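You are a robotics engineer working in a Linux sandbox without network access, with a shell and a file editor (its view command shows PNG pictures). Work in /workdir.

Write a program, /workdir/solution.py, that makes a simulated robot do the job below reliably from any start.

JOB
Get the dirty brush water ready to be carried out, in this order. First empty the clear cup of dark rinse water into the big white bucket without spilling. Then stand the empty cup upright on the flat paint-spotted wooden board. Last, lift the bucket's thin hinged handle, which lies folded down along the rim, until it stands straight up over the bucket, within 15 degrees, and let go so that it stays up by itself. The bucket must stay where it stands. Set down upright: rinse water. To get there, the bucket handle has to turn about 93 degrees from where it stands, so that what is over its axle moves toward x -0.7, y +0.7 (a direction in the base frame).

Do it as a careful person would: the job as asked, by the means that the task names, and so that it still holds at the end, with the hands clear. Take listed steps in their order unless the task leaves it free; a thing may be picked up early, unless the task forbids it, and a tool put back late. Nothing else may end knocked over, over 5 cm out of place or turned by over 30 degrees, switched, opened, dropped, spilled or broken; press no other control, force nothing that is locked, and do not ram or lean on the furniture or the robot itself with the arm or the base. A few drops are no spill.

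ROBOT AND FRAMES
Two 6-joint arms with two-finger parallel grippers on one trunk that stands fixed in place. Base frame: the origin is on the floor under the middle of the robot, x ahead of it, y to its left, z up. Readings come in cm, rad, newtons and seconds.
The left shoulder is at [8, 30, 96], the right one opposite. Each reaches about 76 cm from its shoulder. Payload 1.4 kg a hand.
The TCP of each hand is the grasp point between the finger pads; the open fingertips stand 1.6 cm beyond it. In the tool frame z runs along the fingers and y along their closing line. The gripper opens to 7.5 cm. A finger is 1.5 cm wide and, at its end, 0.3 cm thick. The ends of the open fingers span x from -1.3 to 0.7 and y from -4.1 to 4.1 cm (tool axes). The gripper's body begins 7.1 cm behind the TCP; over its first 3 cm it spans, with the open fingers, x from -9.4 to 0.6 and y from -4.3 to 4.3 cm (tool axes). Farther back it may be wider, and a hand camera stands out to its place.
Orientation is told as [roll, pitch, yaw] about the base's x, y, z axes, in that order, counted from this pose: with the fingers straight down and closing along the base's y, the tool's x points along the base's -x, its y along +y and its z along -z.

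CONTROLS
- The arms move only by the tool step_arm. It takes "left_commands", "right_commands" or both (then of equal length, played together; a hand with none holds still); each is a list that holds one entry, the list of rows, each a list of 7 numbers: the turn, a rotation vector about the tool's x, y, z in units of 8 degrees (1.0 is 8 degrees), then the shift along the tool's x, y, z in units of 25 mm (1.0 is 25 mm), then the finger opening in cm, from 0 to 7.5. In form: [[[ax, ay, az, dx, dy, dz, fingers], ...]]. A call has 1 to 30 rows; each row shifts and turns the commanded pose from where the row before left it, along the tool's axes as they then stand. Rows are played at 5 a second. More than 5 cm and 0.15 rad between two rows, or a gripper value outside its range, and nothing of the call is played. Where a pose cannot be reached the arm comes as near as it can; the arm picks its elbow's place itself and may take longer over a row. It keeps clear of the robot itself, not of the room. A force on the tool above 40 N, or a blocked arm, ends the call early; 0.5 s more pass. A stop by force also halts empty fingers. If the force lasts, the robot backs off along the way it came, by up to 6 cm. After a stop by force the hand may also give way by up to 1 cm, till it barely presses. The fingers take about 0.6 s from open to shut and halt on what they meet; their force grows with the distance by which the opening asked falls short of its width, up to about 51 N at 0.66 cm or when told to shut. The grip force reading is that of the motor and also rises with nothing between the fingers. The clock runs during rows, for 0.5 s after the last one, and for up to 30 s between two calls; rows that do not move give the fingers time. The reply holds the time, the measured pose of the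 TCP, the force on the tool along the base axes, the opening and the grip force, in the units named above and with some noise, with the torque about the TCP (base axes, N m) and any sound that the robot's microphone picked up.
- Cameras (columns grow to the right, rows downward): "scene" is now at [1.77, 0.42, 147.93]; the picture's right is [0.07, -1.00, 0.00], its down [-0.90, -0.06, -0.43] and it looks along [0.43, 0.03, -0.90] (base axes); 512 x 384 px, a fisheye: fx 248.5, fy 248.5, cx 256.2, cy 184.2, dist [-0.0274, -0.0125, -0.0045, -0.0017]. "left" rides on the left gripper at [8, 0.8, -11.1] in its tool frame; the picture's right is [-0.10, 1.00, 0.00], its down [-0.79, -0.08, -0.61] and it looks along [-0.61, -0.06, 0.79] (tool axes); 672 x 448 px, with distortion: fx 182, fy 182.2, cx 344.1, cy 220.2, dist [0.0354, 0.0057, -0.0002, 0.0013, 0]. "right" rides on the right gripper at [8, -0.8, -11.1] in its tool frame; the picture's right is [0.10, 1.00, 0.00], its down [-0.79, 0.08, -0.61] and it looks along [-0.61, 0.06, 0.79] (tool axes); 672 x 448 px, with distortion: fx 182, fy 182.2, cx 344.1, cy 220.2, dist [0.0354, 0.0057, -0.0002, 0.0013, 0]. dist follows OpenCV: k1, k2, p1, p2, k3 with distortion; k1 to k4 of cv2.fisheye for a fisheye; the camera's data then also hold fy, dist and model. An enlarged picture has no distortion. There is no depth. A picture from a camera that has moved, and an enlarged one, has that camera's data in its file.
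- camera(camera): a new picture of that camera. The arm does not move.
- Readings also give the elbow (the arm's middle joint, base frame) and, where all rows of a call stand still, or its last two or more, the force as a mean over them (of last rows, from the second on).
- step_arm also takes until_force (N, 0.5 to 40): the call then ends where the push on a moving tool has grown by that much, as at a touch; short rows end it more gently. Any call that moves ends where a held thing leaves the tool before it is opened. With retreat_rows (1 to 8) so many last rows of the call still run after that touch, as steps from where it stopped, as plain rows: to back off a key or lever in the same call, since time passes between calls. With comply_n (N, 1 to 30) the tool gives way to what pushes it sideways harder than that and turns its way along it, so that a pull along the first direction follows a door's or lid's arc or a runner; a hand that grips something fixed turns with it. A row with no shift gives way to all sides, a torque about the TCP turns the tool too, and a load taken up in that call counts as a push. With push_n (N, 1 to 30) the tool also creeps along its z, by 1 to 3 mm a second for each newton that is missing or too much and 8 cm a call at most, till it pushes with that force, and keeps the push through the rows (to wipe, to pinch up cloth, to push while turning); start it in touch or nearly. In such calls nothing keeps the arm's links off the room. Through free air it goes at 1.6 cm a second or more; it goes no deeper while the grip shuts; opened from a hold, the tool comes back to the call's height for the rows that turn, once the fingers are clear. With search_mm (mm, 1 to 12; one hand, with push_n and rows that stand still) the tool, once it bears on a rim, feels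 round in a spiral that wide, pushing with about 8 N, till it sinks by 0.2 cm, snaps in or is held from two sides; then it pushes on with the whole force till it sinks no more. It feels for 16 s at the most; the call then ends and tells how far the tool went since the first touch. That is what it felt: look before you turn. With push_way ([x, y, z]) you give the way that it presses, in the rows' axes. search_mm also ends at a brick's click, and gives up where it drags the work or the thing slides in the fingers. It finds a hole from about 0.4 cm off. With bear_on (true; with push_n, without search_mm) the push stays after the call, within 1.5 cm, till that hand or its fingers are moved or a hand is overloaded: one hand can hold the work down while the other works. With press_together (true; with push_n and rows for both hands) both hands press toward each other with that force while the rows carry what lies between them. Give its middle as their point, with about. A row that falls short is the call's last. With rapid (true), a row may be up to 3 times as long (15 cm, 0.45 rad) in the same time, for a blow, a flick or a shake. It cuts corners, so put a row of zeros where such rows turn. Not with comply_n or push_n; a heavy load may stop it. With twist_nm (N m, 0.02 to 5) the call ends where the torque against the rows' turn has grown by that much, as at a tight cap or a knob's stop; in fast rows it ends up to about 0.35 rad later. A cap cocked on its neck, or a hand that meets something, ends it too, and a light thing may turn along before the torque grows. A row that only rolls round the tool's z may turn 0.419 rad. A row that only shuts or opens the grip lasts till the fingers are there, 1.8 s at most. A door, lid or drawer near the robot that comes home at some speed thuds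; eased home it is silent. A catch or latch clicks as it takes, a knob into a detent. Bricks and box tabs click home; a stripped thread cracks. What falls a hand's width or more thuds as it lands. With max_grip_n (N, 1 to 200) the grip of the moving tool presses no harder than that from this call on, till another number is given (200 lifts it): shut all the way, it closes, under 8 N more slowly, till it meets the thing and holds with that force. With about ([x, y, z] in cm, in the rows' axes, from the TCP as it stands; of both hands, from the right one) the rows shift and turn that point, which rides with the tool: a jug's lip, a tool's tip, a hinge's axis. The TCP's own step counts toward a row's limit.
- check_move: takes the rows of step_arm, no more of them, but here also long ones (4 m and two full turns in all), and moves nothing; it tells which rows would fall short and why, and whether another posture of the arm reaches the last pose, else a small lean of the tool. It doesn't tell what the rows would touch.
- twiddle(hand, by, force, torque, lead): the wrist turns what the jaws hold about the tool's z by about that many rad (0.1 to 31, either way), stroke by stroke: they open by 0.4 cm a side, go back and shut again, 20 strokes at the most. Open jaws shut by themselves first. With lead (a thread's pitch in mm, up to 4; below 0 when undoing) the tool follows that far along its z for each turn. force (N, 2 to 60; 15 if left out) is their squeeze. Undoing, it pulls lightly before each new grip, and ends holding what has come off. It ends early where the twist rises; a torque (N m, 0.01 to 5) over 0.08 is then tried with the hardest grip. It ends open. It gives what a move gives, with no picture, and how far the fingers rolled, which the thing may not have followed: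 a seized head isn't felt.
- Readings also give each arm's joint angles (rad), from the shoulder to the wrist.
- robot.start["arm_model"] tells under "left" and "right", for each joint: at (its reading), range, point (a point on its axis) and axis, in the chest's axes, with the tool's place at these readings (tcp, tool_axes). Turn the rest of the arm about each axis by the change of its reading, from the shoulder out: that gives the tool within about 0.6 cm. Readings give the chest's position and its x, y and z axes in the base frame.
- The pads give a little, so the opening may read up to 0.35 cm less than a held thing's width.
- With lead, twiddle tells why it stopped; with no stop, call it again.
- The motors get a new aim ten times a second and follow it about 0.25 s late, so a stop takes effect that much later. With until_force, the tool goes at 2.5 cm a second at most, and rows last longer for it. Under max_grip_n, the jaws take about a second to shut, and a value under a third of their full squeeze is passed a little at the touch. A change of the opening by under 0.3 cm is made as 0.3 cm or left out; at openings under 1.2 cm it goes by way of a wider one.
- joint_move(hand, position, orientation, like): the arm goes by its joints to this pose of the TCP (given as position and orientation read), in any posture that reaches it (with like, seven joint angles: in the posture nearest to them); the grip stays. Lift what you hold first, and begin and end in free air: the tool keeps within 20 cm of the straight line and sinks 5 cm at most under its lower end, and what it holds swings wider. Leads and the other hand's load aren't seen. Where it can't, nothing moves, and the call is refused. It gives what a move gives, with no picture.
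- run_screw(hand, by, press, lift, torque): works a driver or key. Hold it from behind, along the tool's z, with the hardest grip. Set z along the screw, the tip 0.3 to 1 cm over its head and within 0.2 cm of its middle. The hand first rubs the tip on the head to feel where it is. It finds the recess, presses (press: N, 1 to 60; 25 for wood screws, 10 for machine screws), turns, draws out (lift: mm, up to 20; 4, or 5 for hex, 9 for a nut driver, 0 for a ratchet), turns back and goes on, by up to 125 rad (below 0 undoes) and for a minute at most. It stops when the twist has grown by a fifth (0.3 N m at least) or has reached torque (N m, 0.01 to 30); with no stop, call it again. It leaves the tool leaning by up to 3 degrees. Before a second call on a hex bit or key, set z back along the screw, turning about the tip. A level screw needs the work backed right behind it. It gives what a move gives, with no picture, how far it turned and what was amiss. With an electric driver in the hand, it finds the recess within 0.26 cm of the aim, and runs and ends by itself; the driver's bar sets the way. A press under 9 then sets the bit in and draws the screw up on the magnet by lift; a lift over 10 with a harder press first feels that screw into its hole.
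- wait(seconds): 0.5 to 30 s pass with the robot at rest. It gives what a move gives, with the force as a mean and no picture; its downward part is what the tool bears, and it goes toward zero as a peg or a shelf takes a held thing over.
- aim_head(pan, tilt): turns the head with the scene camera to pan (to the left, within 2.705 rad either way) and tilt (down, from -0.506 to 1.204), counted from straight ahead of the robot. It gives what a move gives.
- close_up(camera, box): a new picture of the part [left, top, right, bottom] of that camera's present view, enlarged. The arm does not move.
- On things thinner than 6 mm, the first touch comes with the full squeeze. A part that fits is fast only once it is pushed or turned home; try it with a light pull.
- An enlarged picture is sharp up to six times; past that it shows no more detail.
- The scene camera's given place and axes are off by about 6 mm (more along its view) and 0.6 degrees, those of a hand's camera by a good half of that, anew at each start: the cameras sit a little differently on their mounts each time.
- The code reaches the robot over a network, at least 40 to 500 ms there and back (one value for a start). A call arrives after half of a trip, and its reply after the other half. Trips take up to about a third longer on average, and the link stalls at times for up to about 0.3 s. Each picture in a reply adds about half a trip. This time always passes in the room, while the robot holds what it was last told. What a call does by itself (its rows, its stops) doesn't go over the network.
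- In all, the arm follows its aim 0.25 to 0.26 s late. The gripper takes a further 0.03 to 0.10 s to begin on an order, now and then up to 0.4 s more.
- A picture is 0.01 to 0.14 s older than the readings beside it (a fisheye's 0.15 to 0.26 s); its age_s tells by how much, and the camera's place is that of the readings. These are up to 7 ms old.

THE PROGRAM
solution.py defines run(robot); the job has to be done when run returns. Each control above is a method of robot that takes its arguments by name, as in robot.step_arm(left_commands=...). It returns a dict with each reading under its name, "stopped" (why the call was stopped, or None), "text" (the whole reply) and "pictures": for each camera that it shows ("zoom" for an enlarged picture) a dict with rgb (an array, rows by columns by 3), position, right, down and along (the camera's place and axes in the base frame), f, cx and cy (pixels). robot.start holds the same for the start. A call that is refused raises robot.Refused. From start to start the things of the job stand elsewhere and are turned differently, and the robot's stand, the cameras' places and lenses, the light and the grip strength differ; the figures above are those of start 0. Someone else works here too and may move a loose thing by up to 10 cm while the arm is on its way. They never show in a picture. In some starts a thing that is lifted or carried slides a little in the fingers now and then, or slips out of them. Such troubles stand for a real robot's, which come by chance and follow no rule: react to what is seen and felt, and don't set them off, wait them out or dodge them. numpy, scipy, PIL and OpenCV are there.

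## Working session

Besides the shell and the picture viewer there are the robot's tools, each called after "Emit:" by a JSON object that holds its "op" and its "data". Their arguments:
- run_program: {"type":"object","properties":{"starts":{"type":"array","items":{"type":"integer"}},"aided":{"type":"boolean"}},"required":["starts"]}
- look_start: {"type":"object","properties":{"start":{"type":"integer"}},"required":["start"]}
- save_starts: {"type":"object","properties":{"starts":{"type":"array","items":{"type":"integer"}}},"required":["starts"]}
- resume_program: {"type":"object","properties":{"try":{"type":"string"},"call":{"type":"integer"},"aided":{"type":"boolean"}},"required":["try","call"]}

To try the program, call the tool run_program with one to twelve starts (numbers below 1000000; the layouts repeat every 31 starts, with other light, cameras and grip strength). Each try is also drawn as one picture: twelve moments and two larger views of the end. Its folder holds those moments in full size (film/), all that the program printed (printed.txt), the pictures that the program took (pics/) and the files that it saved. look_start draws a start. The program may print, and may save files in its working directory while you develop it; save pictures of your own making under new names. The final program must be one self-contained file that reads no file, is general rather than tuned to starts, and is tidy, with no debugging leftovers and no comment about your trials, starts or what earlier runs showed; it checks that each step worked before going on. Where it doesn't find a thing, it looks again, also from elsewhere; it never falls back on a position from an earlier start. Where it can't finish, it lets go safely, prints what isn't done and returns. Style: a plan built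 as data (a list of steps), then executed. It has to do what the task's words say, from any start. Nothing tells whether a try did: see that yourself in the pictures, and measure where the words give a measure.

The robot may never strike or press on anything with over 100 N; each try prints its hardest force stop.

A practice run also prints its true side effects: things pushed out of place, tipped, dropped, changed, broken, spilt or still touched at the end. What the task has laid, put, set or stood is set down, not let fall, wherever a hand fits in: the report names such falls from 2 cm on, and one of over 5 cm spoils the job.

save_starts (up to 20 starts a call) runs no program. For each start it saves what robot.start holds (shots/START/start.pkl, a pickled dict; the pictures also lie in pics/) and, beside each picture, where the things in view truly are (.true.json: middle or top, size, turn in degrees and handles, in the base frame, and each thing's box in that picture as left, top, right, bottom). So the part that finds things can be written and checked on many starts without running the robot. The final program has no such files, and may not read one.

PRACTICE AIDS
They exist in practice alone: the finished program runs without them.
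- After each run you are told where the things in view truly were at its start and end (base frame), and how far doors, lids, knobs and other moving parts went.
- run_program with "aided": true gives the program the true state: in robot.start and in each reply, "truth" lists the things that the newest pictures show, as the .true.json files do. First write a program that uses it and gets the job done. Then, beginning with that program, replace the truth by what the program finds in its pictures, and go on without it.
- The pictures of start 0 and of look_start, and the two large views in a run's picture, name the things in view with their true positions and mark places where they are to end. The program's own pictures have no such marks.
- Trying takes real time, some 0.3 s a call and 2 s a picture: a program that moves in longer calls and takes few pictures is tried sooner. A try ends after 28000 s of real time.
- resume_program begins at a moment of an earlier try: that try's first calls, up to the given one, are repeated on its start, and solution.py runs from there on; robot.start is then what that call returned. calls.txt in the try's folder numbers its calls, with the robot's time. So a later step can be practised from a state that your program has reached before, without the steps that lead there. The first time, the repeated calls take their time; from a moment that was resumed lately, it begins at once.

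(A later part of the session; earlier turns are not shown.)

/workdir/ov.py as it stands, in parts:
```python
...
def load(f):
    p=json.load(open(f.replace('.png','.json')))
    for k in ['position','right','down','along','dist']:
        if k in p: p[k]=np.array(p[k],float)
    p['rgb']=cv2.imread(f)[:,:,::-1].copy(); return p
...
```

View /workdir/v/a.png

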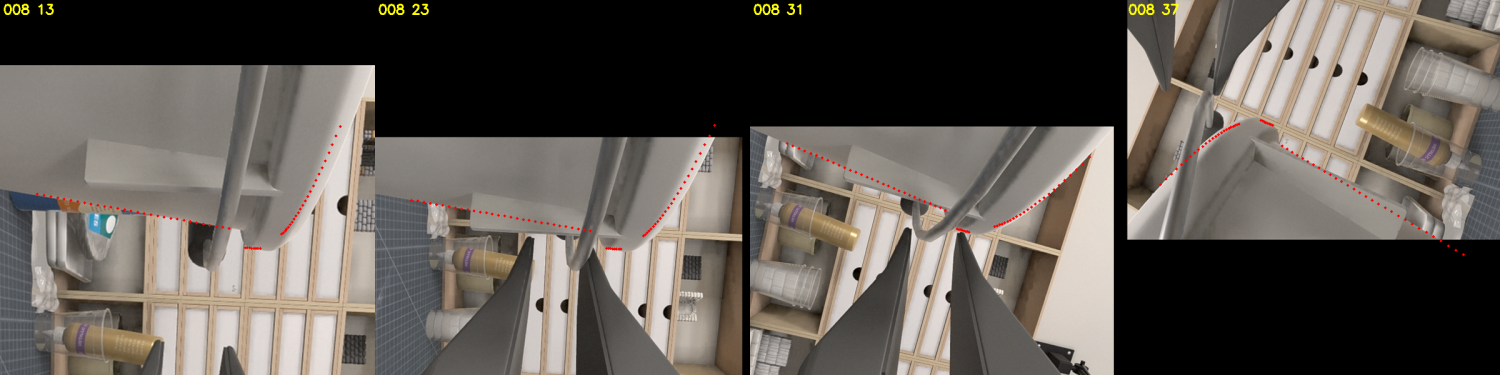

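Emit:
{"op": "resume_program", "data": {"try": "008_start0", "call": 12}}

```text
start 0: the program ran to its end; ended at 110 s after 70 calls; force stops 0; side effects: none; picture: runs/009_start0/film.png
truly, at the start (base frame, cm): rinse water cup middle [54.4, -31.5, 81.0], turned -99.0 degrees; bucket middle [60.0, 2.0, 89.2], turned 45.0 degrees; drying board middle [56.0, 28.0, 76.3], turned 0.0 degrees; bucket handle middle [69.4, -7.4, 99.8], turned to 93.0 degrees (shut 93.0, open -93.0); used paper towel middle [52.5, -51.0, 76.4], its own corners [[61.8, -47.1, 76.9], [45.2, -44.5, 76.0], [43.3, -55.1, 76.4], [59.8, -57.6, 76.3]], 100% lying open; grey floor tile middle [73.0, 29.0, 76.4], turned -85.0 degrees; single doorway tile middle [73.0, 37.5, 78.9], turned -90.0 degrees; coiled steel cable middle [50.3, -82.0, 105.7]; palette lid middle [62.9, -35.3, 76.9], turned -90.0 degrees; fine paint brush middle [68.8, -51.0, 76.3], turned 86.0 degrees; overhead camera middle [64.6, -34.0, 102.7], turned to -35.0 degrees (shut -35.0, open 35.0); castle grey paint bottle cap middle [74.5, -59.5, 87.5], turned -150.0 degrees; bare floor tile middle [81.5, 29.0, 76.3], turned -93.0 degrees; castle grey paint bottle middle [74.5, -59.5, 81.2], turned -150.0 degrees; corner doorway tile middle [71.5, -39.2, 78.9], turned 160.0 degrees; primed floor tile middle [81.5, 37.0, 76.4], turned -89.0 degrees
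truly, at the end (base frame, cm): rinse water cup middle [54.4, -31.5, 81.0], turned -99.0 degrees; bucket middle [60.0, 2.0, 89.2], turned 45.0 degrees; drying board middle [56.0, 28.0, 76.3], turned 0.0 degrees; bucket handle middle [69.4, -7.4, 99.8], turned to 93.0 degrees (shut 93.0, open -93.0); overhead camera middle [64.6, -34.0, 102.7], turned to -35.0 degrees (shut -35.0, open 35.0); palette lid middle [62.9, -35.3, 76.9], turned -90.0 degrees; corner doorway tile middle [71.5, -39.2, 78.9], turned 160.0 degrees; grey floor tile middle [73.0, 29.0, 76.4], turned -85.0 degrees; single doorway tile middle [73.0, 37.5, 78.9], turned -90.0 degrees; used paper towel middle [52.5, -51.0, 76.4], its own corners [[61.8, -47.1, 76.9], [45.2, -44.5, 76.0], [43.3, -55.1, 76.4], [59.8, -57.6, 76.3]], 100% lying open; fine paint brush middle [68.8, -51.0, 76.3], turned 86.0 degrees; bare floor tile middle [81.5, 29.0, 76.3], turned -93.0 degrees; primed floor tile middle [81.5, 37.0, 76.4], turned -89.0 degrees
truly, parts that move: bucket handle turns from 93 (shut) to -93 (open) degrees: 93 at the start, 93 to 93 on the way, 93 at the end; overhead camera turns from -35 (shut) to 35 (open) degrees: -35 at the start, -35 to -35 on the way, -35 at the end
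['stopped', 'text', 'clock', 'left_position', 'left_orientation', 'left_ft_force', 'left_torque', 'left_opening', 'left_finger_force', 'left_joint angles', 'left_elbow', 'right_position', 'right_orientation', 'right_ft_force', 'right_torque', 'right_opening', 'right_finger_force', 'right_joint angles', 'right_elbow', "right joints allow a turn about the tool's z of", 'chest position', 'chest axes', 'head pan, tilt', 'pictures', 'arm_model']
```

```bash
cd /workdir; grep step $(ls -d runs/* | tail -1)/dbg.txt | cut -d' ' -f3-
```

```text
step [-0. -1. -0.] 1 [ 0.06  0.19 -0.05] [ 0.06  0.19 -0.05] [ 0.07  0.18 -0.06]
step [0. 1. 0.] 1 [ 0.04 -0.04 -0.12] [ 0.03 -0.03 -0.11] [ 0.03 -0.01 -0.1 ]
step [0. 1. 0.] 5 [ 0.03 -0.13 -0.36] [ 0.03 -0.13 -0.36] [ 0.03 -0.12 -0.36]
step [-0. -1. -0.] 5 [ 0.1   0.27 -0.35] [ 0.1   0.27 -0.34] [ 0.1   0.26 -0.34]
step [0.  0.2 0. ] 1 [ 0.1   0.09 -0.34] [ 0.1   0.09 -0.34] [ 0.1   0.08 -0.34]
step [0.  0.2 0. ] 1 [ 0.08  0.02 -0.34] [ 0.08  0.02 -0.34] [ 0.08  0.03 -0.34]
step [0.  0.2 0. ] 1 [ 0.06 -0.09 -0.36] [ 0.06 -0.08 -0.36] [ 0.06 -0.07 -0.35]
step [0.  0.2 0. ] 1 [ 0.04 -0.04 -0.36] [ 0.04 -0.03 -0.36] [ 0.04 -0.02 -0.35]
step [0.  0.2 0. ] 1 [ 0.06 -0.03 -0.38] [ 0.06 -0.02 -0.37] [ 0.06 -0.01 -0.37]
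step [-0.  -0.2 -0. ] 1 [ 0.07  0.09 -0.35] [ 0.08  0.07 -0.35] [ 0.08  0.07 -0.35]
step [-0.  -0.2 -0. ] 1 [ 0.11  0.15 -0.36] [ 0.12  0.16 -0.36] [ 0.12  0.15 -0.36]
step [-0.  -0.2 -0. ] 1 [ 0.14  0.18 -0.33] [ 0.14  0.17 -0.33] [ 0.14  0.16 -0.33]
step [-0.  -0.2 -0. ] 1 [ 0.14  0.2  -0.35] [ 0.14  0.2  -0.35] [ 0.14  0.19 -0.36]
step [-0.  -0.2 -0. ] 1 [ 0.16  0.19 -0.36] [ 0.17  0.18 -0.36] [ 0.17  0.18 -0.36]
step [0. 0. 1.] 1 [ 0.07  0.16 -1.46] [ 0.08  0.11 -1.43] [ 0.09  0.11 -1.43]
step [0. 0. 1.] 5 [ 0.19  0.13 -1.49] [ 0.2   0.13 -1.48] [ 0.2   0.12 -1.46]
step [-0. -0. -1.] 1 [ 0.23  0.12 -0.07] [ 0.22  0.12 -0.07] [ 0.22  0.11 -0.09]
step [-0. -0. -1.] 5 [0.19 0.17 0.11] [0.2  0.14 0.09] [0.19 0.13 0.07]
step [0.  0.  0.3] 1 [ 0.19  0.1  -0.21] [ 0.19  0.09 -0.22] [ 0.19  0.08 -0.23]
step [0.  0.  0.3] 1 [ 0.18  0.11 -0.54] [ 0.18  0.11 -0.55] [ 0.18  0.11 -0.55]
step [0.  0.  0.3] 1 [ 0.16  0.12 -0.92] [ 0.16  0.12 -0.92] [ 0.15  0.12 -0.92]
step [-0.  -0.  -0.3] 1 [ 0.15  0.13 -0.62] [ 0.15  0.13 -0.62] [ 0.15  0.13 -0.62]
step [-0.  -0.  -0.3] 1 [ 0.14  0.16 -0.32] [ 0.14  0.16 -0.32] [ 0.14  0.15 -0.33]
```

```bash
cd /workdir; ls -la . src runs; cat src/10_head.py src/20_pictures.py
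```

```text
.:
total 108
drwxr-xr-x  8 agent agent  4096 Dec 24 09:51 .
drwxr-xr-x 22 root  root   4096 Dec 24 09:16 ..
-rw-r--r--  1 agent agent   626 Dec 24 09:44 an1.py
-rw-r--r--  1 agent agent  1245 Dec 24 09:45 an2.py
-rw-r--r--  1 agent agent  1598 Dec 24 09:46 an3.py
-rw-r--r--  1 agent agent  2568 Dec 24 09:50 an4.py
-rw-r--r--  1 agent agent   794 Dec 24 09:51 an5.py
-rw-r--r--  1 agent agent  2523 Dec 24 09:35 devlib.py
-rw-r--r--  1 agent agent  1178 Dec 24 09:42 e1.py
-rw-r--r--  1 agent agent  1767 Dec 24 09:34 kin.py
-rw-r--r--  1 agent agent   636 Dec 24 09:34 mont.py
-rw-r--r--  1 agent agent  1990 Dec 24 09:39 ov.py
drwxr-xr-x  2 agent agent  4096 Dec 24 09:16 pics
drwxr-xr-x 12 agent agent  4096 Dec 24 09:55 runs
drwxr-xr-x 42 agent agent  4096 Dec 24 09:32 shots
-rw-r--r--  1 agent agent 23232 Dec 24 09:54 solution.py
drwxr-xr-x  2 agent agent  4096 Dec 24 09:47 src
drwxr-xr-x  3 agent agent  4096 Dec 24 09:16 start0
-rw-r--r--  1 agent agent  1773 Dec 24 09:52 sv.py
drwxr-xr-x  2 agent agent  4096 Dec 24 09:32 v
-rw-r--r--  1 agent agent  6141 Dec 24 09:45 vis.py

runs:
total 48
drwxr-xr-x 12 agent agent 4096 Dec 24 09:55 .
drwxr-xr-x  8 agent agent 4096 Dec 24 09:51 ..
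drwxr-xr-x  4 agent agent 4096 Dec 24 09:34 003_start0
drwxr-xr-x  4 agent agent 4096 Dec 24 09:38 004_start0
drwxr-xr-x  4 agent agent 4096 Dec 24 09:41 005_start0
drwxr-xr-x  4 agent agent 4096 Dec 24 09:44 006_start1
drwxr-xr-x  4 agent agent 4096 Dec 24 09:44 006_start13
drwxr-xr-x  4 agent agent 4096 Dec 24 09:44 006_start5
drwxr-xr-x  4 agent agent 4096 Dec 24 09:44 006_start8
drwxr-xr-x  4 agent agent 4096 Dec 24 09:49 007_start0
drwxr-xr-x  4 agent agent 4096 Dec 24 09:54 008_start0
drwxr-xr-x  3 agent agent 4096 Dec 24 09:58 009_start0

src:
total 40
drwxr-xr-x 2 agent agent 4096 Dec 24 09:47 .
drwxr-xr-x 8 agent agent 4096 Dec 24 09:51 ..
-rw-r--r-- 1 agent agent 1921 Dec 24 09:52 10_head.py
-rw-r--r-- 1 agent agent 7431 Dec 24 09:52 20_pictures.py
-rw-r--r-- 1 agent agent 3183 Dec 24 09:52 30_things.py
-rw-r--r-- 1 agent agent 7970 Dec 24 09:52 40_arm.py
-rw-r--r-- 1 agent agent 2011 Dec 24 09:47 dev.py
-rw-r--r-- 1 agent agent  716 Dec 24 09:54 exp.py
"""Empty the rinse cup into the bucket, stand it on the board and raise the bucket's handle.

Lengths are in cm and places in the base frame. The head camera finds the things; the hand
cameras, calibrated on the room's straight edges and on the fingers, guide the last centimetres.
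"""
import cv2
import numpy as np
from scipy.spatial.transform import Rotation

TABLE = 76.0
CUP_HEIGHT, CUP_FOOT, CUP_RIM = 10.0, 2.62, 3.8
BUCKET_TOP, BUCKET_FOOT, BUCKET_NECK, BUCKET_RIM = 102.5, 10.25, 13.25, 13.85
BOARD_SIZE, BOARD_TOP = (11.0, 14.0), 76.6
AXLE_HEIGHT, AXLE_HEADING, WIRE_RADIUS, FOLDED = 100.5, 45.0, 14.5, -3.0

X, Y, Z = np.eye(3)
FINGERS_DOWN = np.diag([-1.0, 1.0, -1.0])
FINGER_CORNER = np.array([0.65, 0.0, 1.55])


class Failed(Exception):
    """A step of the job could not be done."""


# ---------------------------------------------------------------- geometry

def turn(vector):
    return Rotation.from_rotvec(vector).as_matrix()


def turn_about(axis, degrees):
    return turn(axis * np.radians(degrees))


def turn_of(matrix):
    return Rotation.from_matrix(matrix).as_rotvec()


def size(v):
    return np.linalg.norm(v, axis=-1)


def unit(v):
    return v / size(v)[..., None]


def toward(degrees):
    a = np.radians(degrees)
    return np.stack([np.cos(a), np.sin(a), 0 * a], -1)


def heading_of(v):
    return np.degrees(np.arctan2(v[1], v[0]))


def at_height(point, z):
    return np.array([point[0], point[1], z])


def hand_axes(heading, lean, roll=0.0):
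    """Tool axes with the fingers leaning from straight down toward the heading, then rolled."""
    return turn_about(Z, heading) @ turn_about(Y, -lean) @ FINGERS_DOWN @ turn_about(Z, roll)


def arc(middle, radius, first=0.0, last=360.0, count=48):
    return middle + radius * toward(np.linspace(first, last, count + 1))


def lattice(*sides):
    return np.stack(np.meshgrid(*sides, indexing="ij"), -1).reshape(-1, len(sides))


# ---------------------------------------------------------------- pictures

class View:
    """A picture with its camera: maps between pixels and places."""

    def __init__(self, picture):
        self.rgb = np.ascontiguousarray(picture["rgb"], np.uint8)
        self.place = np.array(picture["position"], float)
        self.axes = np.column_stack([picture["right"], picture["down"], picture["along"]]).astype(float)
        self.focal = np.array([picture["f"], picture.get("fy", picture["f"])], float)
        self.centre = np.array([picture["cx"], picture["cy"]], float)
        self.fisheye = picture.get("model") == "fisheye"
        self.dist = np.array(picture["dist"], float) if "dist" in picture else None

    def pixels(self, points):
        local = (np.asarray(points, float) - self.place) @ self.axes
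        k = self.dist
        if self.fisheye:
            r = size(local[..., :2])[..., None] + 1e-9
            t = np.arctan2(r, local[..., 2:])
            flat = local[..., :2] / r * t * np.polyval([*k[::-1], 1], t * t)
        else:
            flat = local[..., :2] / np.maximum(local[..., 2:], 1e-3)
            if k is not None:
                r2 = np.sum(flat ** 2, -1, keepdims=True)
                skew = np.array([k[3], k[2]])
                flat = flat * (np.polyval([k[4], k[1], k[0], 1], r2) + 2 * (flat @ skew)[..., None]) + r2 * skew
        return flat * self.focal + self.centre

    def rays(self, pixels):
        flat = (np.asarray(pixels, float).reshape(-1, 2) - self.centre) / self.focal
        if self.fisheye:
            flat = cv2.fisheye.undistortPoints(flat[:, None], np.eye(3), self.dist)[:, 0]
        elif self.dist is not None:
            flat = cv2.undistortPointsIter(flat[:, None], np.eye(3), self.dist, None, None,
                                           (cv2.TERM_CRITERIA_COUNT, 30, 0))[:, 0]
        return unit(np.column_stack([flat, np.ones(len(flat))]) @ self.axes.T)

    def box(self, point, radius):
        """The part of the picture that holds a ball of this radius."""
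        ring = toward(np.arange(0, 360, 30)) @ sight_axes(self, point, self.axes[:, 1]).T
        seen, limit = self.pixels(point + radius * ring), np.array(self.rgb.shape[1::-1])
        low = np.clip(seen.min(0), 0, limit - 40)
        return [int(v) for v in (*low, *np.clip(seen.max(0), low + 40, limit))]


def sample(image, pixels):
    """The image's values at these pixels; zero outside of it."""
    flat = np.clip(pixels.reshape(-1, pixels.shape[-2], 2), -9, 9999).astype(np.float32)
    return cv2.remap(image, flat, None, cv2.INTER_LINEAR).reshape(pixels.shape[:-1] + image.shape[2:])


def smoothed(view, blur):
    return cv2.GaussianBlur(np.log(view.rgb.astype(np.float32) + 25), (0, 0), blur)


def edge_field(view):
    """Each pixel's edge direction as a doubled angle, scaled from 0 to 1 by the edge's strength."""
    image = smoothed(view, 1.0)
    doubled = (((cv2.Scharr(image, -1, 1, 0) + 1j * cv2.Scharr(image, -1, 0, 1)) / 32) ** 2).mean(-1)
    strength = np.sqrt(np.abs(doubled)) + 1e-6
    doubled /= strength * (strength + 0.04)
    return np.dstack([doubled.real, doubled.imag]).astype(np.float32)


def line_field(view, blur, sign=1):
    """Like edge_field, for thin light lines (dark ones with sign -1)."""
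    image = smoothed(view, blur).mean(-1) * -sign * blur ** 2 / 4
    xx, xy, yy = (cv2.Sobel(image, -1, 2 - n, n) for n in range(3))
    doubled = xx - yy + 2j * xy
    strength = np.clip(np.minimum(np.abs(doubled), xx + yy), 0, None)
    doubled *= strength / (strength + 0.04) / (np.abs(doubled) + 1e-6)
    return np.dstack([doubled.real, doubled.imag]).astype(np.float32)


class Outline:
    """Curves that should lie along a field's edges or lines, held as short pieces."""

    def __init__(self, view, field, curves):
        self.view, self.field = view, field
        self.points = np.vstack([(c[1:] + c[:-1]) / 2 for c in curves])
        way = np.vstack([np.diff(view.pixels(c), axis=0) for c in curves])
        across = np.degrees(np.arctan2(way[:, 0], -way[:, 1]))
        self.normal, self.doubled = toward(across)[:, :2], toward(2 * across)[:, :2]

    def support(self, shifts=np.zeros((1, 3)), blur=None):
        """For each shift, how many pieces' worth of the curves the field bears out."""
        field = cv2.GaussianBlur(self.field, (0, 0), blur) if blur else self.field
        return np.concatenate([np.sum(sample(field, self.view.pixels(self.points + part[:, None])) * self.doubled, (1, 2))
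                               for part in np.array_split(shifts, 1 + len(shifts) // 4000)])

    def pixels_per_cm(self, axes):
        moved = self.view.pixels(self.points + 0.1 * axes.T[:, None]) - self.view.pixels(self.points)
        return 10 * np.percentile(np.abs(np.sum(moved * self.normal, -1)), 80, axis=1)


def match(outlines, reach, axes=np.eye(3)):
    """Shifts the outlines, by up to reach along the axes, onto the picture. Gives the shift and its fit."""
    reach = np.array(reach, float)
    counts = np.ceil(reach * np.max([o.pixels_per_cm(axes) for o in outlines], 0) / 3).astype(int)
    shifts = lattice(*[np.linspace(-r, r, 2 * n + 1) for r, n in zip(reach, counts)])
    shifts = shifts[np.argsort(sum(o.support(shifts @ axes.T, 1.2) for o in outlines))[-60:]]
    step = reach / np.maximum(counts, 1)
    for keep in (20, 8, 3, 1):
        step = step / 2
        shifts = np.unique((shifts[:, None] + lattice(*[(-1, 0, 1)] * 3) * step).reshape(-1, 3).round(5), axis=0)
        support = sum(o.support(shifts @ axes.T) for o in outlines)
        shifts = shifts[np.argsort(support)[-keep:]]
    return axes @ shifts[0], support.max() / sum(len(o.points) for o in outlines)


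def sight_axes(view, point, up=Z):
    """Axes across, up and along the line of sight to the point."""
    along = unit(point - view.place)
    across = unit(np.cross(up, along))
    return np.column_stack([across, np.cross(along, across), along])


def square_up(view, room, span):
    """The turn that lines the picture's straight edges up with the room's axes, and its firmness."""
    grey = (255 * (cv2.cvtColor(view.rgb, cv2.COLOR_RGB2GRAY) / 255) ** 0.6).astype(np.uint8)
    ends = cv2.createLineSegmentDetector().detect(grey)[0]
    ends = np.zeros((0, 2, 2)) if ends is None else ends.reshape(-1, 2, 2)
    length = size(ends[:, 0] - ends[:, 1])
    ends, length = ends[length > 12], length[length > 12]
    if len(ends) < 20:
        return np.zeros(3), np.zeros((3, 3))
    a, b = view.rays(ends[:, 0]), view.rays(ends[:, 1])
    normal, middle, weight = unit(np.cross(a, b)), unit(a + b), np.minimum(length, 80)

    def slants(turns):
        ways = np.swapaxes(turn(turns), -1, -2) @ room
        return (normal @ ways) / np.sqrt(np.maximum(1 - (middle @ ways) ** 2, 0.02))

    tries = np.radians(lattice(*[np.arange(-s, s + 0.1, 2.0) for s in span]))
    best = tries[np.argmax(np.exp(-(np.abs(slants(tries)).min(-1) / 0.035) ** 2) @ weight)]
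    for width in (0.04, 0.03, 0.02, 0.015, 0.012, 0.012, 0.012):
        slant = slants(best + np.vstack([np.zeros(3), 1e-4 * np.eye(3)]))
        slant = slant[:, np.arange(len(weight)), np.abs(slant[0]).argmin(-1)]
        slope = (slant[1:] - slant[0]) / 1e-4
        pull = slope * weight * np.exp(-(slant[0] / (width + 0.2 / length)) ** 2)
        best = best - np.linalg.solve(pull @ slope.T + np.eye(3), pull @ slant[0])
    return best, pull @ slope.T
```

```bash
cd /workdir; cat src/30_things.py src/40_arm.py src/dev.py src/exp.py
```

```text
# ---------------------------------------------------------------- the things in a picture

def finger_outline(opening):
    """The fingers' edges in tool axes, as the hand's camera sees them."""
    edges = [([0.65, 0.07, 1.55], [0.65, 0.19, 1.55], 4), ([0.4, 0.01, 1.6], [-0.6, 0.05, 1.6], 7),
             ([-1.3, 0.04, 1.0], [-3.85, 0.19, -2.0], 13), ([0.7, 0.27, 1.2], [0.7, 0.78, -1.5], 15)]
    return [(np.linspace(*edge) + opening / 2 * Y) * [1, side, 1] for edge in edges for side in (1, -1)]


def flank(view, foot, low, high, side, count):
    """One side of the outline of a cone between two (radius, height) pairs; side 1 is the viewer's right."""
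    radius, height = np.linspace(low, high, count + 1).T
    eye = view.place - foot
    taper = (high[0] - low[0]) / (high[1] - low[1])
    spread = np.degrees(np.arccos(np.clip((radius + taper * (eye[2] - height)) / size(eye[:2]), -1, 1)))
    return foot + height[:, None] * Z + radius[:, None] * toward(heading_of(eye) + side * spread)


def near_arc(view, middle, radius, half, count):
    facing = heading_of(view.place - middle)
    return arc(middle, radius, facing - half, facing + half, count)


def see_bucket(view, foot, reach):
    """The bucket's foot near the given one, and the fit."""
    field, height = edge_field(view), BUCKET_TOP - TABLE
    for r in (reach, 2.0):
        curves = [arc(foot + (height - 0.4) * Z, BUCKET_RIM), near_arc(view, foot + 0.3 * Z, BUCKET_FOOT, 65, 16)]
        curves += [flank(view, foot, (BUCKET_FOOT, 1), (BUCKET_NECK, height - 1), side, 8) for side in (1, -1)]
        shift, fit = match([Outline(view, field, curves)], (r, r, 0))
        foot = foot + shift
    return foot, fit


def see_bucket_side(view, foot, reach):
    """The bucket's foot as a hand camera beside its rim sees it, and the fit."""
    field, height = edge_field(view), BUCKET_TOP - TABLE
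    for r in (reach, 0.4):
        eye = view.place - foot
        edge = heading_of(eye) + np.degrees(np.arccos(BUCKET_RIM / size(eye[:2])))
        curves = [flank(view, foot, (BUCKET_NECK - 0.86, height - 8.3), (BUCKET_NECK, height - 1.3), 1, 30),
                  flank(view, foot, (BUCKET_RIM, height - 0.9), (BUCKET_RIM, height - 0.3), 1, 8),
                  arc(foot + height * Z, BUCKET_RIM - 0.3, edge - 32, edge - 8, 24)]
        shift, fit = match([Outline(view, field, curves)], (r, 0, r), turn_about(Z, edge))
        foot = foot + shift
    return foot, fit


def see_cup(view, foot, reach, axes=np.eye(3)):
    """The upright cup's foot near the given one, found by its light rings and its sides, and the fit."""
    edges = edge_field(view)
    lines = line_field(view, np.clip(0.09 * view.focal[0] / size(foot - view.place), 1.0, 2.0))
    for r in (reach, np.minimum(reach, 0.3)):
        rings = [arc(foot + CUP_HEIGHT * Z, CUP_RIM), near_arc(view, foot + 8.7 * Z, 3.62, 60, 8),
                 near_arc(view, foot + 0.05 * Z, CUP_FOOT, 80, 12)]
        sides = [flank(view, foot, (2.88, 1.4), (3.55, 8.5), side, 12) for side in (1, -1)]
        shift, fit = match([Outline(view, lines, rings), Outline(view, edges, sides)], r, axes)
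        foot = foot + shift
    return foot, fit


# ---------------------------------------------------------------- the robot

class Link:
    """Calls the robot and keeps its newest readings."""

    def __init__(self, robot):
        self.robot, self.readings = robot, dict(robot.start)

    def __call__(self, control, **arguments):
        reply = getattr(self.robot, control)(**arguments)
        self.readings.update(reply)
        return reply

    def view(self, camera, box=None):
        if box is None:
            return View(self("camera", camera=camera)["pictures"][camera])
        return View(self("close_up", camera=camera, box=box)["pictures"]["zoom"])


class Head:
    """The scene camera, aimed at the table and levelled on the room's straight edges."""

    def __init__(self, link):
        self.link, self.correction, self.room = link, np.eye(3), np.eye(3)
        self.aim(0.0, 0.85)
        error = square_up(self.whole, self.room, (2, 2, 44))[0]
        if abs(error[2]) > np.radians(2.5):
            self.room = turn(-error[2] * Z)
        self.correction = self.room @ turn(error)

    def aim(self, pan, tilt):
        self.link("aim_head", pan=pan, tilt=tilt)
        self.link("wait", seconds=0.5)
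        self.whole = self.link.view("scene")

    def look(self, point, radius):
        view = self.link.view("scene", self.whole.box(point, radius))
        view.axes = self.correction @ view.axes
        return view


class Arm:
    """One arm, moved by its true pose: the readings corrected by the joints' offsets."""

    JOINTS = [0, 1, 3, 4, 5, 6]

    def __init__(self, link, side, room):
        self.link, self.side, self.room = link, side, room
        model, chest = link.readings["arm_model"][side], np.array(link.readings["chest position"])
        axes = np.array(link.readings["chest axes"])
        self.zero, self.range = np.array(model["at"])[self.JOINTS], np.array(model["range"])[self.JOINTS]
        self.points = np.array(model["point"])[self.JOINTS] @ axes + chest
        self.hinges = unit(np.array(model["axis"])[self.JOINTS] @ axes)
        self.tool = np.array(model["tcp"]) @ axes + chest, turn(turn_of((np.array(model["tool_axes"]) @ axes).T))
        self.offsets, self.evidence = np.zeros(6), np.zeros(6)
        self.firmness = np.diag([3000.0, 3000, 3000, 10, 10, 10])
        self.mount, self.lens = np.zeros(3), None
        self.opening = 7.5

    def read(self, name):
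        return np.array(self.link.readings[f"{self.side}_{name}"], float)

    def joints(self):
        return self.read("joint angles")[self.JOINTS] + self.offsets

    def chain(self, joints):
        """The tool's place and axes, and each joint's point and axis."""
        axes, shift, points, hinges = np.eye(3), np.zeros(3), [], []
        for point, hinge, bend in zip(self.points, self.hinges, turn(self.hinges * (joints - self.zero)[:, None])):
            points.append(axes @ point + shift)
            hinges.append(axes @ hinge)
            shift, axes = shift + axes @ (point - bend @ point), axes @ bend
        return axes @ self.tool[0] + shift, axes @ self.tool[1], np.array(points), np.array(hinges)

    def solve(self, place, axes, joints):
        """The joint angles nearest to this pose, and whether they reach it."""
        for _ in range(40):
            now, now_axes, points, hinges = self.chain(joints)
            miss = np.r_[place - now, 20 * turn_of(axes @ now_axes.T)]
            if size(miss) < 0.01:
                break
            rate = np.hstack([np.cross(hinges, now - points), 20 * hinges])
            change = np.linalg.solve(rate @ rate.T + 0.5 * np.eye(6), rate @ miss)
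            joints = np.clip(joints + change / max(1, np.abs(change).max() / 0.3), *(self.range.T + self.offsets))
            joints[2] = max(joints[2], 0.3)
        return joints, size(miss) < 0.1

    def as_read(self):
        return self.read("position"), Rotation.from_euler("xyz", self.read("orientation")).as_matrix() @ FINGERS_DOWN

    def carried(self, pose, joints, to_joints):
        """Where a pose that rides on the tool gets to when the joints change."""
        (a, a_axes), (b, b_axes) = self.chain(joints)[:2], self.chain(to_joints)[:2]
        return b + b_axes @ a_axes.T @ (pose[0] - a), b_axes @ a_axes.T @ pose[1]

    def pose(self):
        return self.carried(self.as_read(), self.joints() - self.offsets, self.joints())

    def play(self, rows, **options):
        """Plays the rows; tells whether all of them ran."""
        for first in range(0, len(rows), 30):
            part = [[float(v) for v in row] for row in rows[first:first + 30]]
            if self.link("step_arm", **{f"{self.side}_commands": [part]}, **options)["stopped"]:
                return False
        return True

    def travel(self, poses, speed=15.0, spin=35.0, **options):
        """Goes through the poses in straight lines, at so many cm and degrees a second."""
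        rows, joints, (place, axes), last = [], self.joints(), self.pose(), self.as_read()
        for goal, goal_axes in poses:
            bend = turn_of(axes.T @ goal_axes)
            count = max(1, int(np.ceil(5 * max(size(goal - place) / speed, np.degrees(size(bend)) / spin))))
            for share in np.arange(1, count + 1) / count:
                step = place + share * (goal - place), axes @ turn(share * bend)
                joints = self.solve(*step, joints)[0]
                step = self.carried(step, joints, joints - self.offsets)
                rows.append([*np.degrees(turn_of(last[1].T @ step[1])) / 8, *(step[0] - last[0]) @ last[1] / 2.5,
                             self.opening])
                last = step
            place, axes = goal, goal_axes
        return self.play(rows, **options)

    def move(self, poses, speed=15.0, spin=35.0):
        if not self.travel(poses, speed, spin):
            raise Failed(f"the {self.side} arm was stopped: {self.link.readings['stopped']}")

    def settle(self, place, axes, within=0.15, speed=8.0):
        """Goes to the pose and takes up what the soft joints leave."""
        for _ in range(4):
            self.move([(place, axes)], speed)
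            if size(self.pose()[0] - place) < within:
                break

    def grip(self, opening, **options):
        self.opening = opening
        self.play([[0, 0, 0, 0, 0, 0, opening]] * 2, **options)

    def in_tool(self, box=None):
        """A new picture, with its camera given in tool axes."""
        view, (place, axes) = self.link.view(self.side, box), self.as_read()
        view.place, view.axes = (view.place - place) @ axes + self.mount, axes.T @ view.axes
        return view

    def in_room(self, view):
        place, axes = self.pose()
        view.place, view.axes = place + axes @ view.place, axes @ view.axes
        return view

    def level(self):
        """Learns the joints' offsets from the straight edges in the hand camera's picture."""
        view = self.in_room(self.in_tool())
        error, firmness = square_up(view, self.room, (2, 2, 2) if self.evidence.any() else (10, 10, 10))
        hinges = self.chain(self.joints())[3]
        self.firmness = self.firmness + hinges @ firmness @ hinges.T
        self.evidence = self.evidence + hinges @ firmness @ (error + self.offsets @ hinges)
        self.offsets = np.linalg.solve(self.firmness, self.evidence)

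    def look(self, point, radius, fingers=None):
        """A close-up round the point. With fingers, the camera's place is trimmed on them by up to that much."""
        self.lens = self.lens or self.in_tool()
        place, axes = self.pose()
        view = self.in_tool(self.lens.box((point - place) @ axes, radius))
        if fingers:
            outline = Outline(view, edge_field(view), finger_outline(self.read("opening")))
            shift, fit = match([outline], fingers, sight_axes(view, FINGER_CORNER, X))
            if fit > 0.4:
                self.mount, view.place = self.mount - shift, view.place - shift
        return self.in_room(view)




# ---- development hooks
import pickle as _pk, copy as _cp, time as _tm
np.set_printoptions(precision=2, suppress=True, linewidth=220)
_S = dict(n=0, log=[], truth={}, seen=[], link=None)
_out = open('dbg.txt', 'w')
def dbg(*a):
    print(f"[{_S['n']} {_S['link'].readings['clock'] if _S['link'] else 0:.0f}s]", *[round(float(x), 2) if isinstance(x, (float, np.floating)) else x for x in a], file=_out, flush=True)
_call = Link.__call__
def _logged(self, control, **k):
    _S['link'] = self
    r = _call(self, control, **k); _S['n'] += 1
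    for t in r.get('truth', []) or []: _S['truth'][t['name']] = t
    if control == 'step_arm':
        h = 'left' if 'left_commands' in k else 'right'
        dbg('   ', h[0], len(k[h + '_commands'][0]), 'p', r[h + '_position'], 'F', r[h + '_ft_force'], 'g', r[h + '_opening'], r[h + '_finger_force'], 'q', np.array(r[h + '_joint angles'])[Arm.JOINTS], r['stopped'] or '')
    for line in r['text'].split('\n'):
        if any(w in line for w in ('sound', 'heard', 'microphone')): dbg('SOUND', line)
    return r
Link.__call__ = _logged
def _wrap(name):
    f = globals()[name]
    def g(view, *a, **k):
        r = f(view, *a, **k)
        _S['seen'].append((_S['n'], name, dict(view.__dict__), a, k, r, _cp.deepcopy(_S['truth'])))
        dbg(name, *(r if isinstance(r, tuple) else [r]))
        return r
    globals()[name] = g
for _n in [n for n in list(globals()) if n.startswith('see_')]: _wrap(_n)
_level = Arm.level
def _lv(self):
    _level(self); dbg('offsets', self.side, np.degrees(self.offsets))
Arm.level = _lv
_look = Arm.look
def _lk(self, *a, **k):
    m = self.mount; v = _look(self, *a, **k)
    if len(a) > 2 or 'fingers' in k: dbg('mount', self.mount, '' if m is not self.mount else 'UNCHANGED')
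    return v
Arm.look = _lk
def T(name):
    t = _S['truth'].get(name, {}); return {k: t[k] for k in ('centre', 'tilt', 'now', 'yaw') if k in t}
_run = run
def run(robot):
    try: _run(robot)
    finally: _pk.dump(_S['seen'], open('seen.pkl', 'wb'))
def run(robot):
    link=Link(robot); print(list(robot.start.keys()))
    def P(): return np.array(link.readings['right_position'])
    link('wait',seconds=0.5)
    R=Rotation.from_euler('xyz',link.readings['right_orientation']).as_matrix()@FINGERS_DOWN
    p0=P(); cmd=np.zeros(3)
    for d,n in [(-Y,1),(Y,1),(Y,5),(-Y,5),(.2*Y,1),(.2*Y,1),(.2*Y,1),(.2*Y,1),(.2*Y,1),(-.2*Y,1),(-.2*Y,1),(-.2*Y,1),(-.2*Y,1),(-.2*Y,1),(Z,1),(Z,5),(-Z,1),(-Z,5),(.3*Z,1),(.3*Z,1),(.3*Z,1),(-.3*Z,1),(-.3*Z,1)]:
        cmd+=d; o=[]
        link('step_arm',right_commands=[[[0,0,0,*map(float,d@R/2.5/n),1.8]]*n]); o.append(P()-p0-cmd)
        for t in (.5,1.5): link('wait',seconds=t); o.append(P()-p0-cmd)
        dbg('step',d,n,*o)
```

```bash
cd /workdir; cat sv.py mont.py kin.py; cat shots/0/*.true.json 2>/dev/null | head -c 3000; ls shots/0 shots/0/pics runs/008_start0 runs/008_start0/film
```

```text
"""show: python3 sv.py run name n1,n2 [cols] -- overlays of the last curves matched"""
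import sys,glob,pickle,cv2,numpy as np
from mont import mont
np.set_printoptions(precision=2,suppress=True,linewidth=200)
for f in sorted(glob.glob('/workdir/src/[1-9]0_*.py')): exec(open(f).read())
_m=match; LAST=[]
def match(o,reach,axes=np.eye(3)):
    s,f=_m(o,reach,axes); LAST[:]=[c.points+s for c in o]; return s,f
def mkview(d):
    v=View.__new__(View); v.__dict__.update(d); return v
def seen(run):
    f=sorted(glob.glob(f'/workdir/runs/{run}*/seen.pkl') if '_' not in run else glob.glob(f'/workdir/runs/{run}/seen.pkl'))[-1]
    return pickle.load(open(f,'rb'))
def overlay(v,curves,gamma=0.75,text='',crop=True):
    im=(255*(v.rgb[:,:,::-1]/255.)**gamma).astype(np.uint8); x0=y0=0
    if crop and len(curves):
        u=np.vstack([v.pixels(c) for c in curves]); m=(u.min(0)+u.max(0))/2; h=int(min((u.max(0)-u.min(0)).max()*0.62,400)); x0,y0=int(m[0]-h),int(m[1]-h)
        im=cv2.warpAffine(im,np.float32([[1,0,-x0],[0,1,-y0]]),(2*h,2*h))
    k=600/im.shape[1]; im=cv2.resize(im,None,fx=k,fy=k,interpolation=cv2.INTER_CUBIC)
    for c in curves:
        for u in v.pixels(c): cv2.circle(im,(int((u[0]-x0+.5)*k),int((u[1]-y0+.5)*k)),2,(0,0,255),-1)
    if v.axes[2,1]>0.3: im=im[::-1,::-1].copy()
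    cv2.putText(im,text,(5,22),0,0.7,(0,255,255),2); return im
if __name__=='__main__':
    ims=[]
    for spec in sys.argv[2:]:
        run,ns=spec.split(':'); ns=[int(x) for x in ns.split(',')]
        for n,name,d,a,k,r,t in seen(run):
            if n in ns:
                v=mkview(d); LAST[:]=[]; r2=globals()[name](v,*a,**k); print(run,n,name,r,r2); ims.append(overlay(v,LAST,text=f'{run} {n}'))
    c=int(sys.argv[1]); mont(ims,c,min(600,1500//c),'/workdir/v/a.png')
import sys,cv2,numpy as np
def mont(ims,cols,w,out):
    ims=[cv2.imread(i) if isinstance(i,str) else i for i in ims]
    ims=[cv2.resize(i,(w,int(round(i.shape[0]*w/i.shape[1]))),interpolation=cv2.INTER_AREA if i.shape[1]>w else cv2.INTER_CUBIC) for i in ims]
    rows=[]
    for k in range(0,len(ims),cols):
        r=ims[k:k+cols]; h=max(i.shape[0] for i in r)
        r=[np.pad(i,((0,h-i.shape[0]),(0,0),(0,0))) for i in r]+[np.zeros((h,w,3),np.uint8)]*(cols-len(r))
        rows.append(np.hstack(r))
    cv2.imwrite(out,np.vstack(rows))
if __name__=='__main__':
    mont(sys.argv[4:],int(sys.argv[2]),int(sys.argv[3]),sys.argv[1])
import numpy as np
from scipy.spatial.transform import Rotation as Rot
HOME=np.diag([-1.,1.,-1.])
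def rv(v): return Rot.from_rotvec(v).as_matrix()
def ori2R(o): return Rot.from_euler('xyz',o).as_matrix()@HOME
def R2ori(R): return Rot.from_matrix(R@HOME.T).as_euler('xyz')
IDX=[0,1,3,4,5,6]
class Model:
    def __init__(s,start,side):
        m=start['arm_model'][side]; c=np.array(start['chest position']); A=np.array(start['chest axes']).T
        s.at=np.array(m['at'])[IDX]; s.rng=np.array(m['range'])[IDX]
        s.pt=np.array(m['point'])[IDX]@A.T+c; s.ax=np.array(m['axis'])[IDX]@A.T
        s.ax/=np.linalg.norm(s.ax,axis=1)[:,None]
        s.tcp=A@np.array(m['tcp'])+c; s.R=Rot.from_matrix(A@np.array(m['tool_axes']).T).as_matrix()
    def fk(s,q):
        R=np.eye(3); t=np.zeros(3); P=[];Ax=[]
        Rs=Rot.from_rotvec(s.ax*(q-s.at)[:,None]).as_matrix()
        for i in range(6):
            P.append(R@s.pt[i]+t); Ax.append(R@s.ax[i])
            t=t+R@(s.pt[i]-Rs[i]@s.pt[i]); R=R@Rs[i]
        return R@s.tcp+t,R@s.R,np.array(P),np.array(Ax)
    def ik(s,p,R,q,n=60,margin=0.0):
        q=np.array(q,float)
        for _ in range(n):
            pp,RR,P,Ax=s.fk(q)
            e=np.r_[p-pp,20*Rot.from_matrix(R@RR.T).as_rotvec()]
            if np.linalg.norm(e)<0.01: break
            J=np.vstack([np.cross(Ax,pp-P).T,20*Ax.T])
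            dq=np.linalg.solve(J.T@J+1.0*np.eye(6),J.T@e)
            dq*=min(1,0.4/np.abs(dq).max())
            q=np.clip(q+dq,s.rng[:,0]+margin,s.rng[:,1]-margin)
        return q,np.linalg.norm(e)
def tool(yaw,pitch,roll=0):
    """fingers lean from straight down by pitch toward the heading yaw, then roll about the fingers"""
    d=np.radians
    return rv([0,0,d(yaw)])@rv([0,-d(pitch),0])@HOME@rv([0,0,d(roll)])
runs/008_start0:
calls.txt
dbg.txt
film
film.png
pics
printed.txt
seen.pkl
solution.py

runs/008_start0/film:
00_0s.png
01_2s.png
02_2s.png
03_11s.png
04_11s.png
05_16s.png
06_16s.png
07_21s.png
08_21s.png
09_26s.png
10_26s.png
11_28s.png

shots/0:
pics
start.pkl

shots/0/pics:
000_left.json
000_left.png
000_left.true.json
000_right.json
000_right.png
000_right.true.json
000_scene.json
000_scene.png
000_scene.true.json
```

View /workdir/start0/pics/000_scene.png

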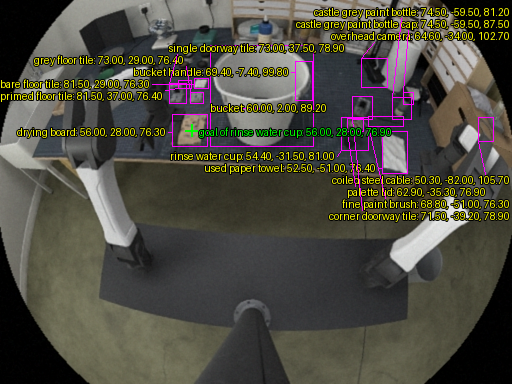

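```bash
cd /workdir; python3 -c "
import json
for t in json.load(open('shots/0/pics/000_scene.true.json')): print(t)
" 2>&1 | cut -c1-400; cat runs/008_start0/printed.txt | tail -30 | cut -c1-300; ls runs/006_start1/pics; cat runs/008_start0/solution.py | sed -n '/^def run/,/^# ---- dev/p'
```

```text
time_s
things
000_left.json
000_left.png
000_right.json
000_right.png
000_scene.json
000_scene.png
007_scene.json
007_scene.png
008_zoom.json
008_zoom.png
009_zoom.json
009_zoom.png
011_right.json
011_right.png
012_zoom.json
012_zoom.png
015_right.json
015_right.png
016_zoom.json
016_zoom.png
020_right.json
020_right.png
022_right.json
022_right.png
026_right.json
026_right.png
027_zoom.json
027_zoom.png
031_right.json
031_right.png
def run(robot):
    link=Link(robot); head=Head(link); arm=Arm(link,'right',head.room)
    p,R=arm.pose(); arm.move([(p+[-2,0,8],R),(np.array([33,-35,100.]),hand_axes(0,60))]); arm.level()
    arm.look(arm.pose()[0],7,(1.3,1.3,1.3))
    b,_=see_bucket(head.look(np.array([57,0,88.]),42),np.array([57,0,76.]),22)
    b,_=see_bucket(head.look(b+14*Z,22),b,3); b0=b
    R=hand_axes(30,90,90); u=toward(45); out=toward(-90)
    def pose(r,ang):
        H=turn_about(u,-ang); A=H@R
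        return b+24.5*Z+H@(r*out)-A@FINGER_CORNER,A
    arm.opening=1.8
    arm.move([(pose(18,-3)[0]+[-8,-2,3],R),pose(17.5,-3)])
    for r,reach in ((17.5,2.5),(15.5,.8),(13.95,.5)):
        arm.settle(*pose(r,-3),within=.1)
        v=arm.look(b+23.5*Z+15*out,5,(.4,.4,0)); b,_=see_bucket_side(v,b,reach)
        p,A=arm.pose(); k=p+A@FINGER_CORNER-b; dbg('corner',k,T('bucket handle'),T('bucket'))
    for ang in (3,8,13,18,25):
        arm.move([pose(13.95,ang)],3)
        v=arm.look(b+25*Z+15*out,5); b1,_=see_bucket_side(v,b,.5)
        p,A=arm.pose(); k=p+A@(FINGER_CORNER-.9*Y)-b1; 
        v=head.look(b0+28*Z,20)
        dbg('ang',ang,'lower corner',k,size(k[:2]),T('bucket handle'),T('bucket'))


# ---- development hooks
def run(robot):
    try: _run(robot)
    finally: _pk.dump(_S['seen'], open('seen.pkl', 'wb'))
```

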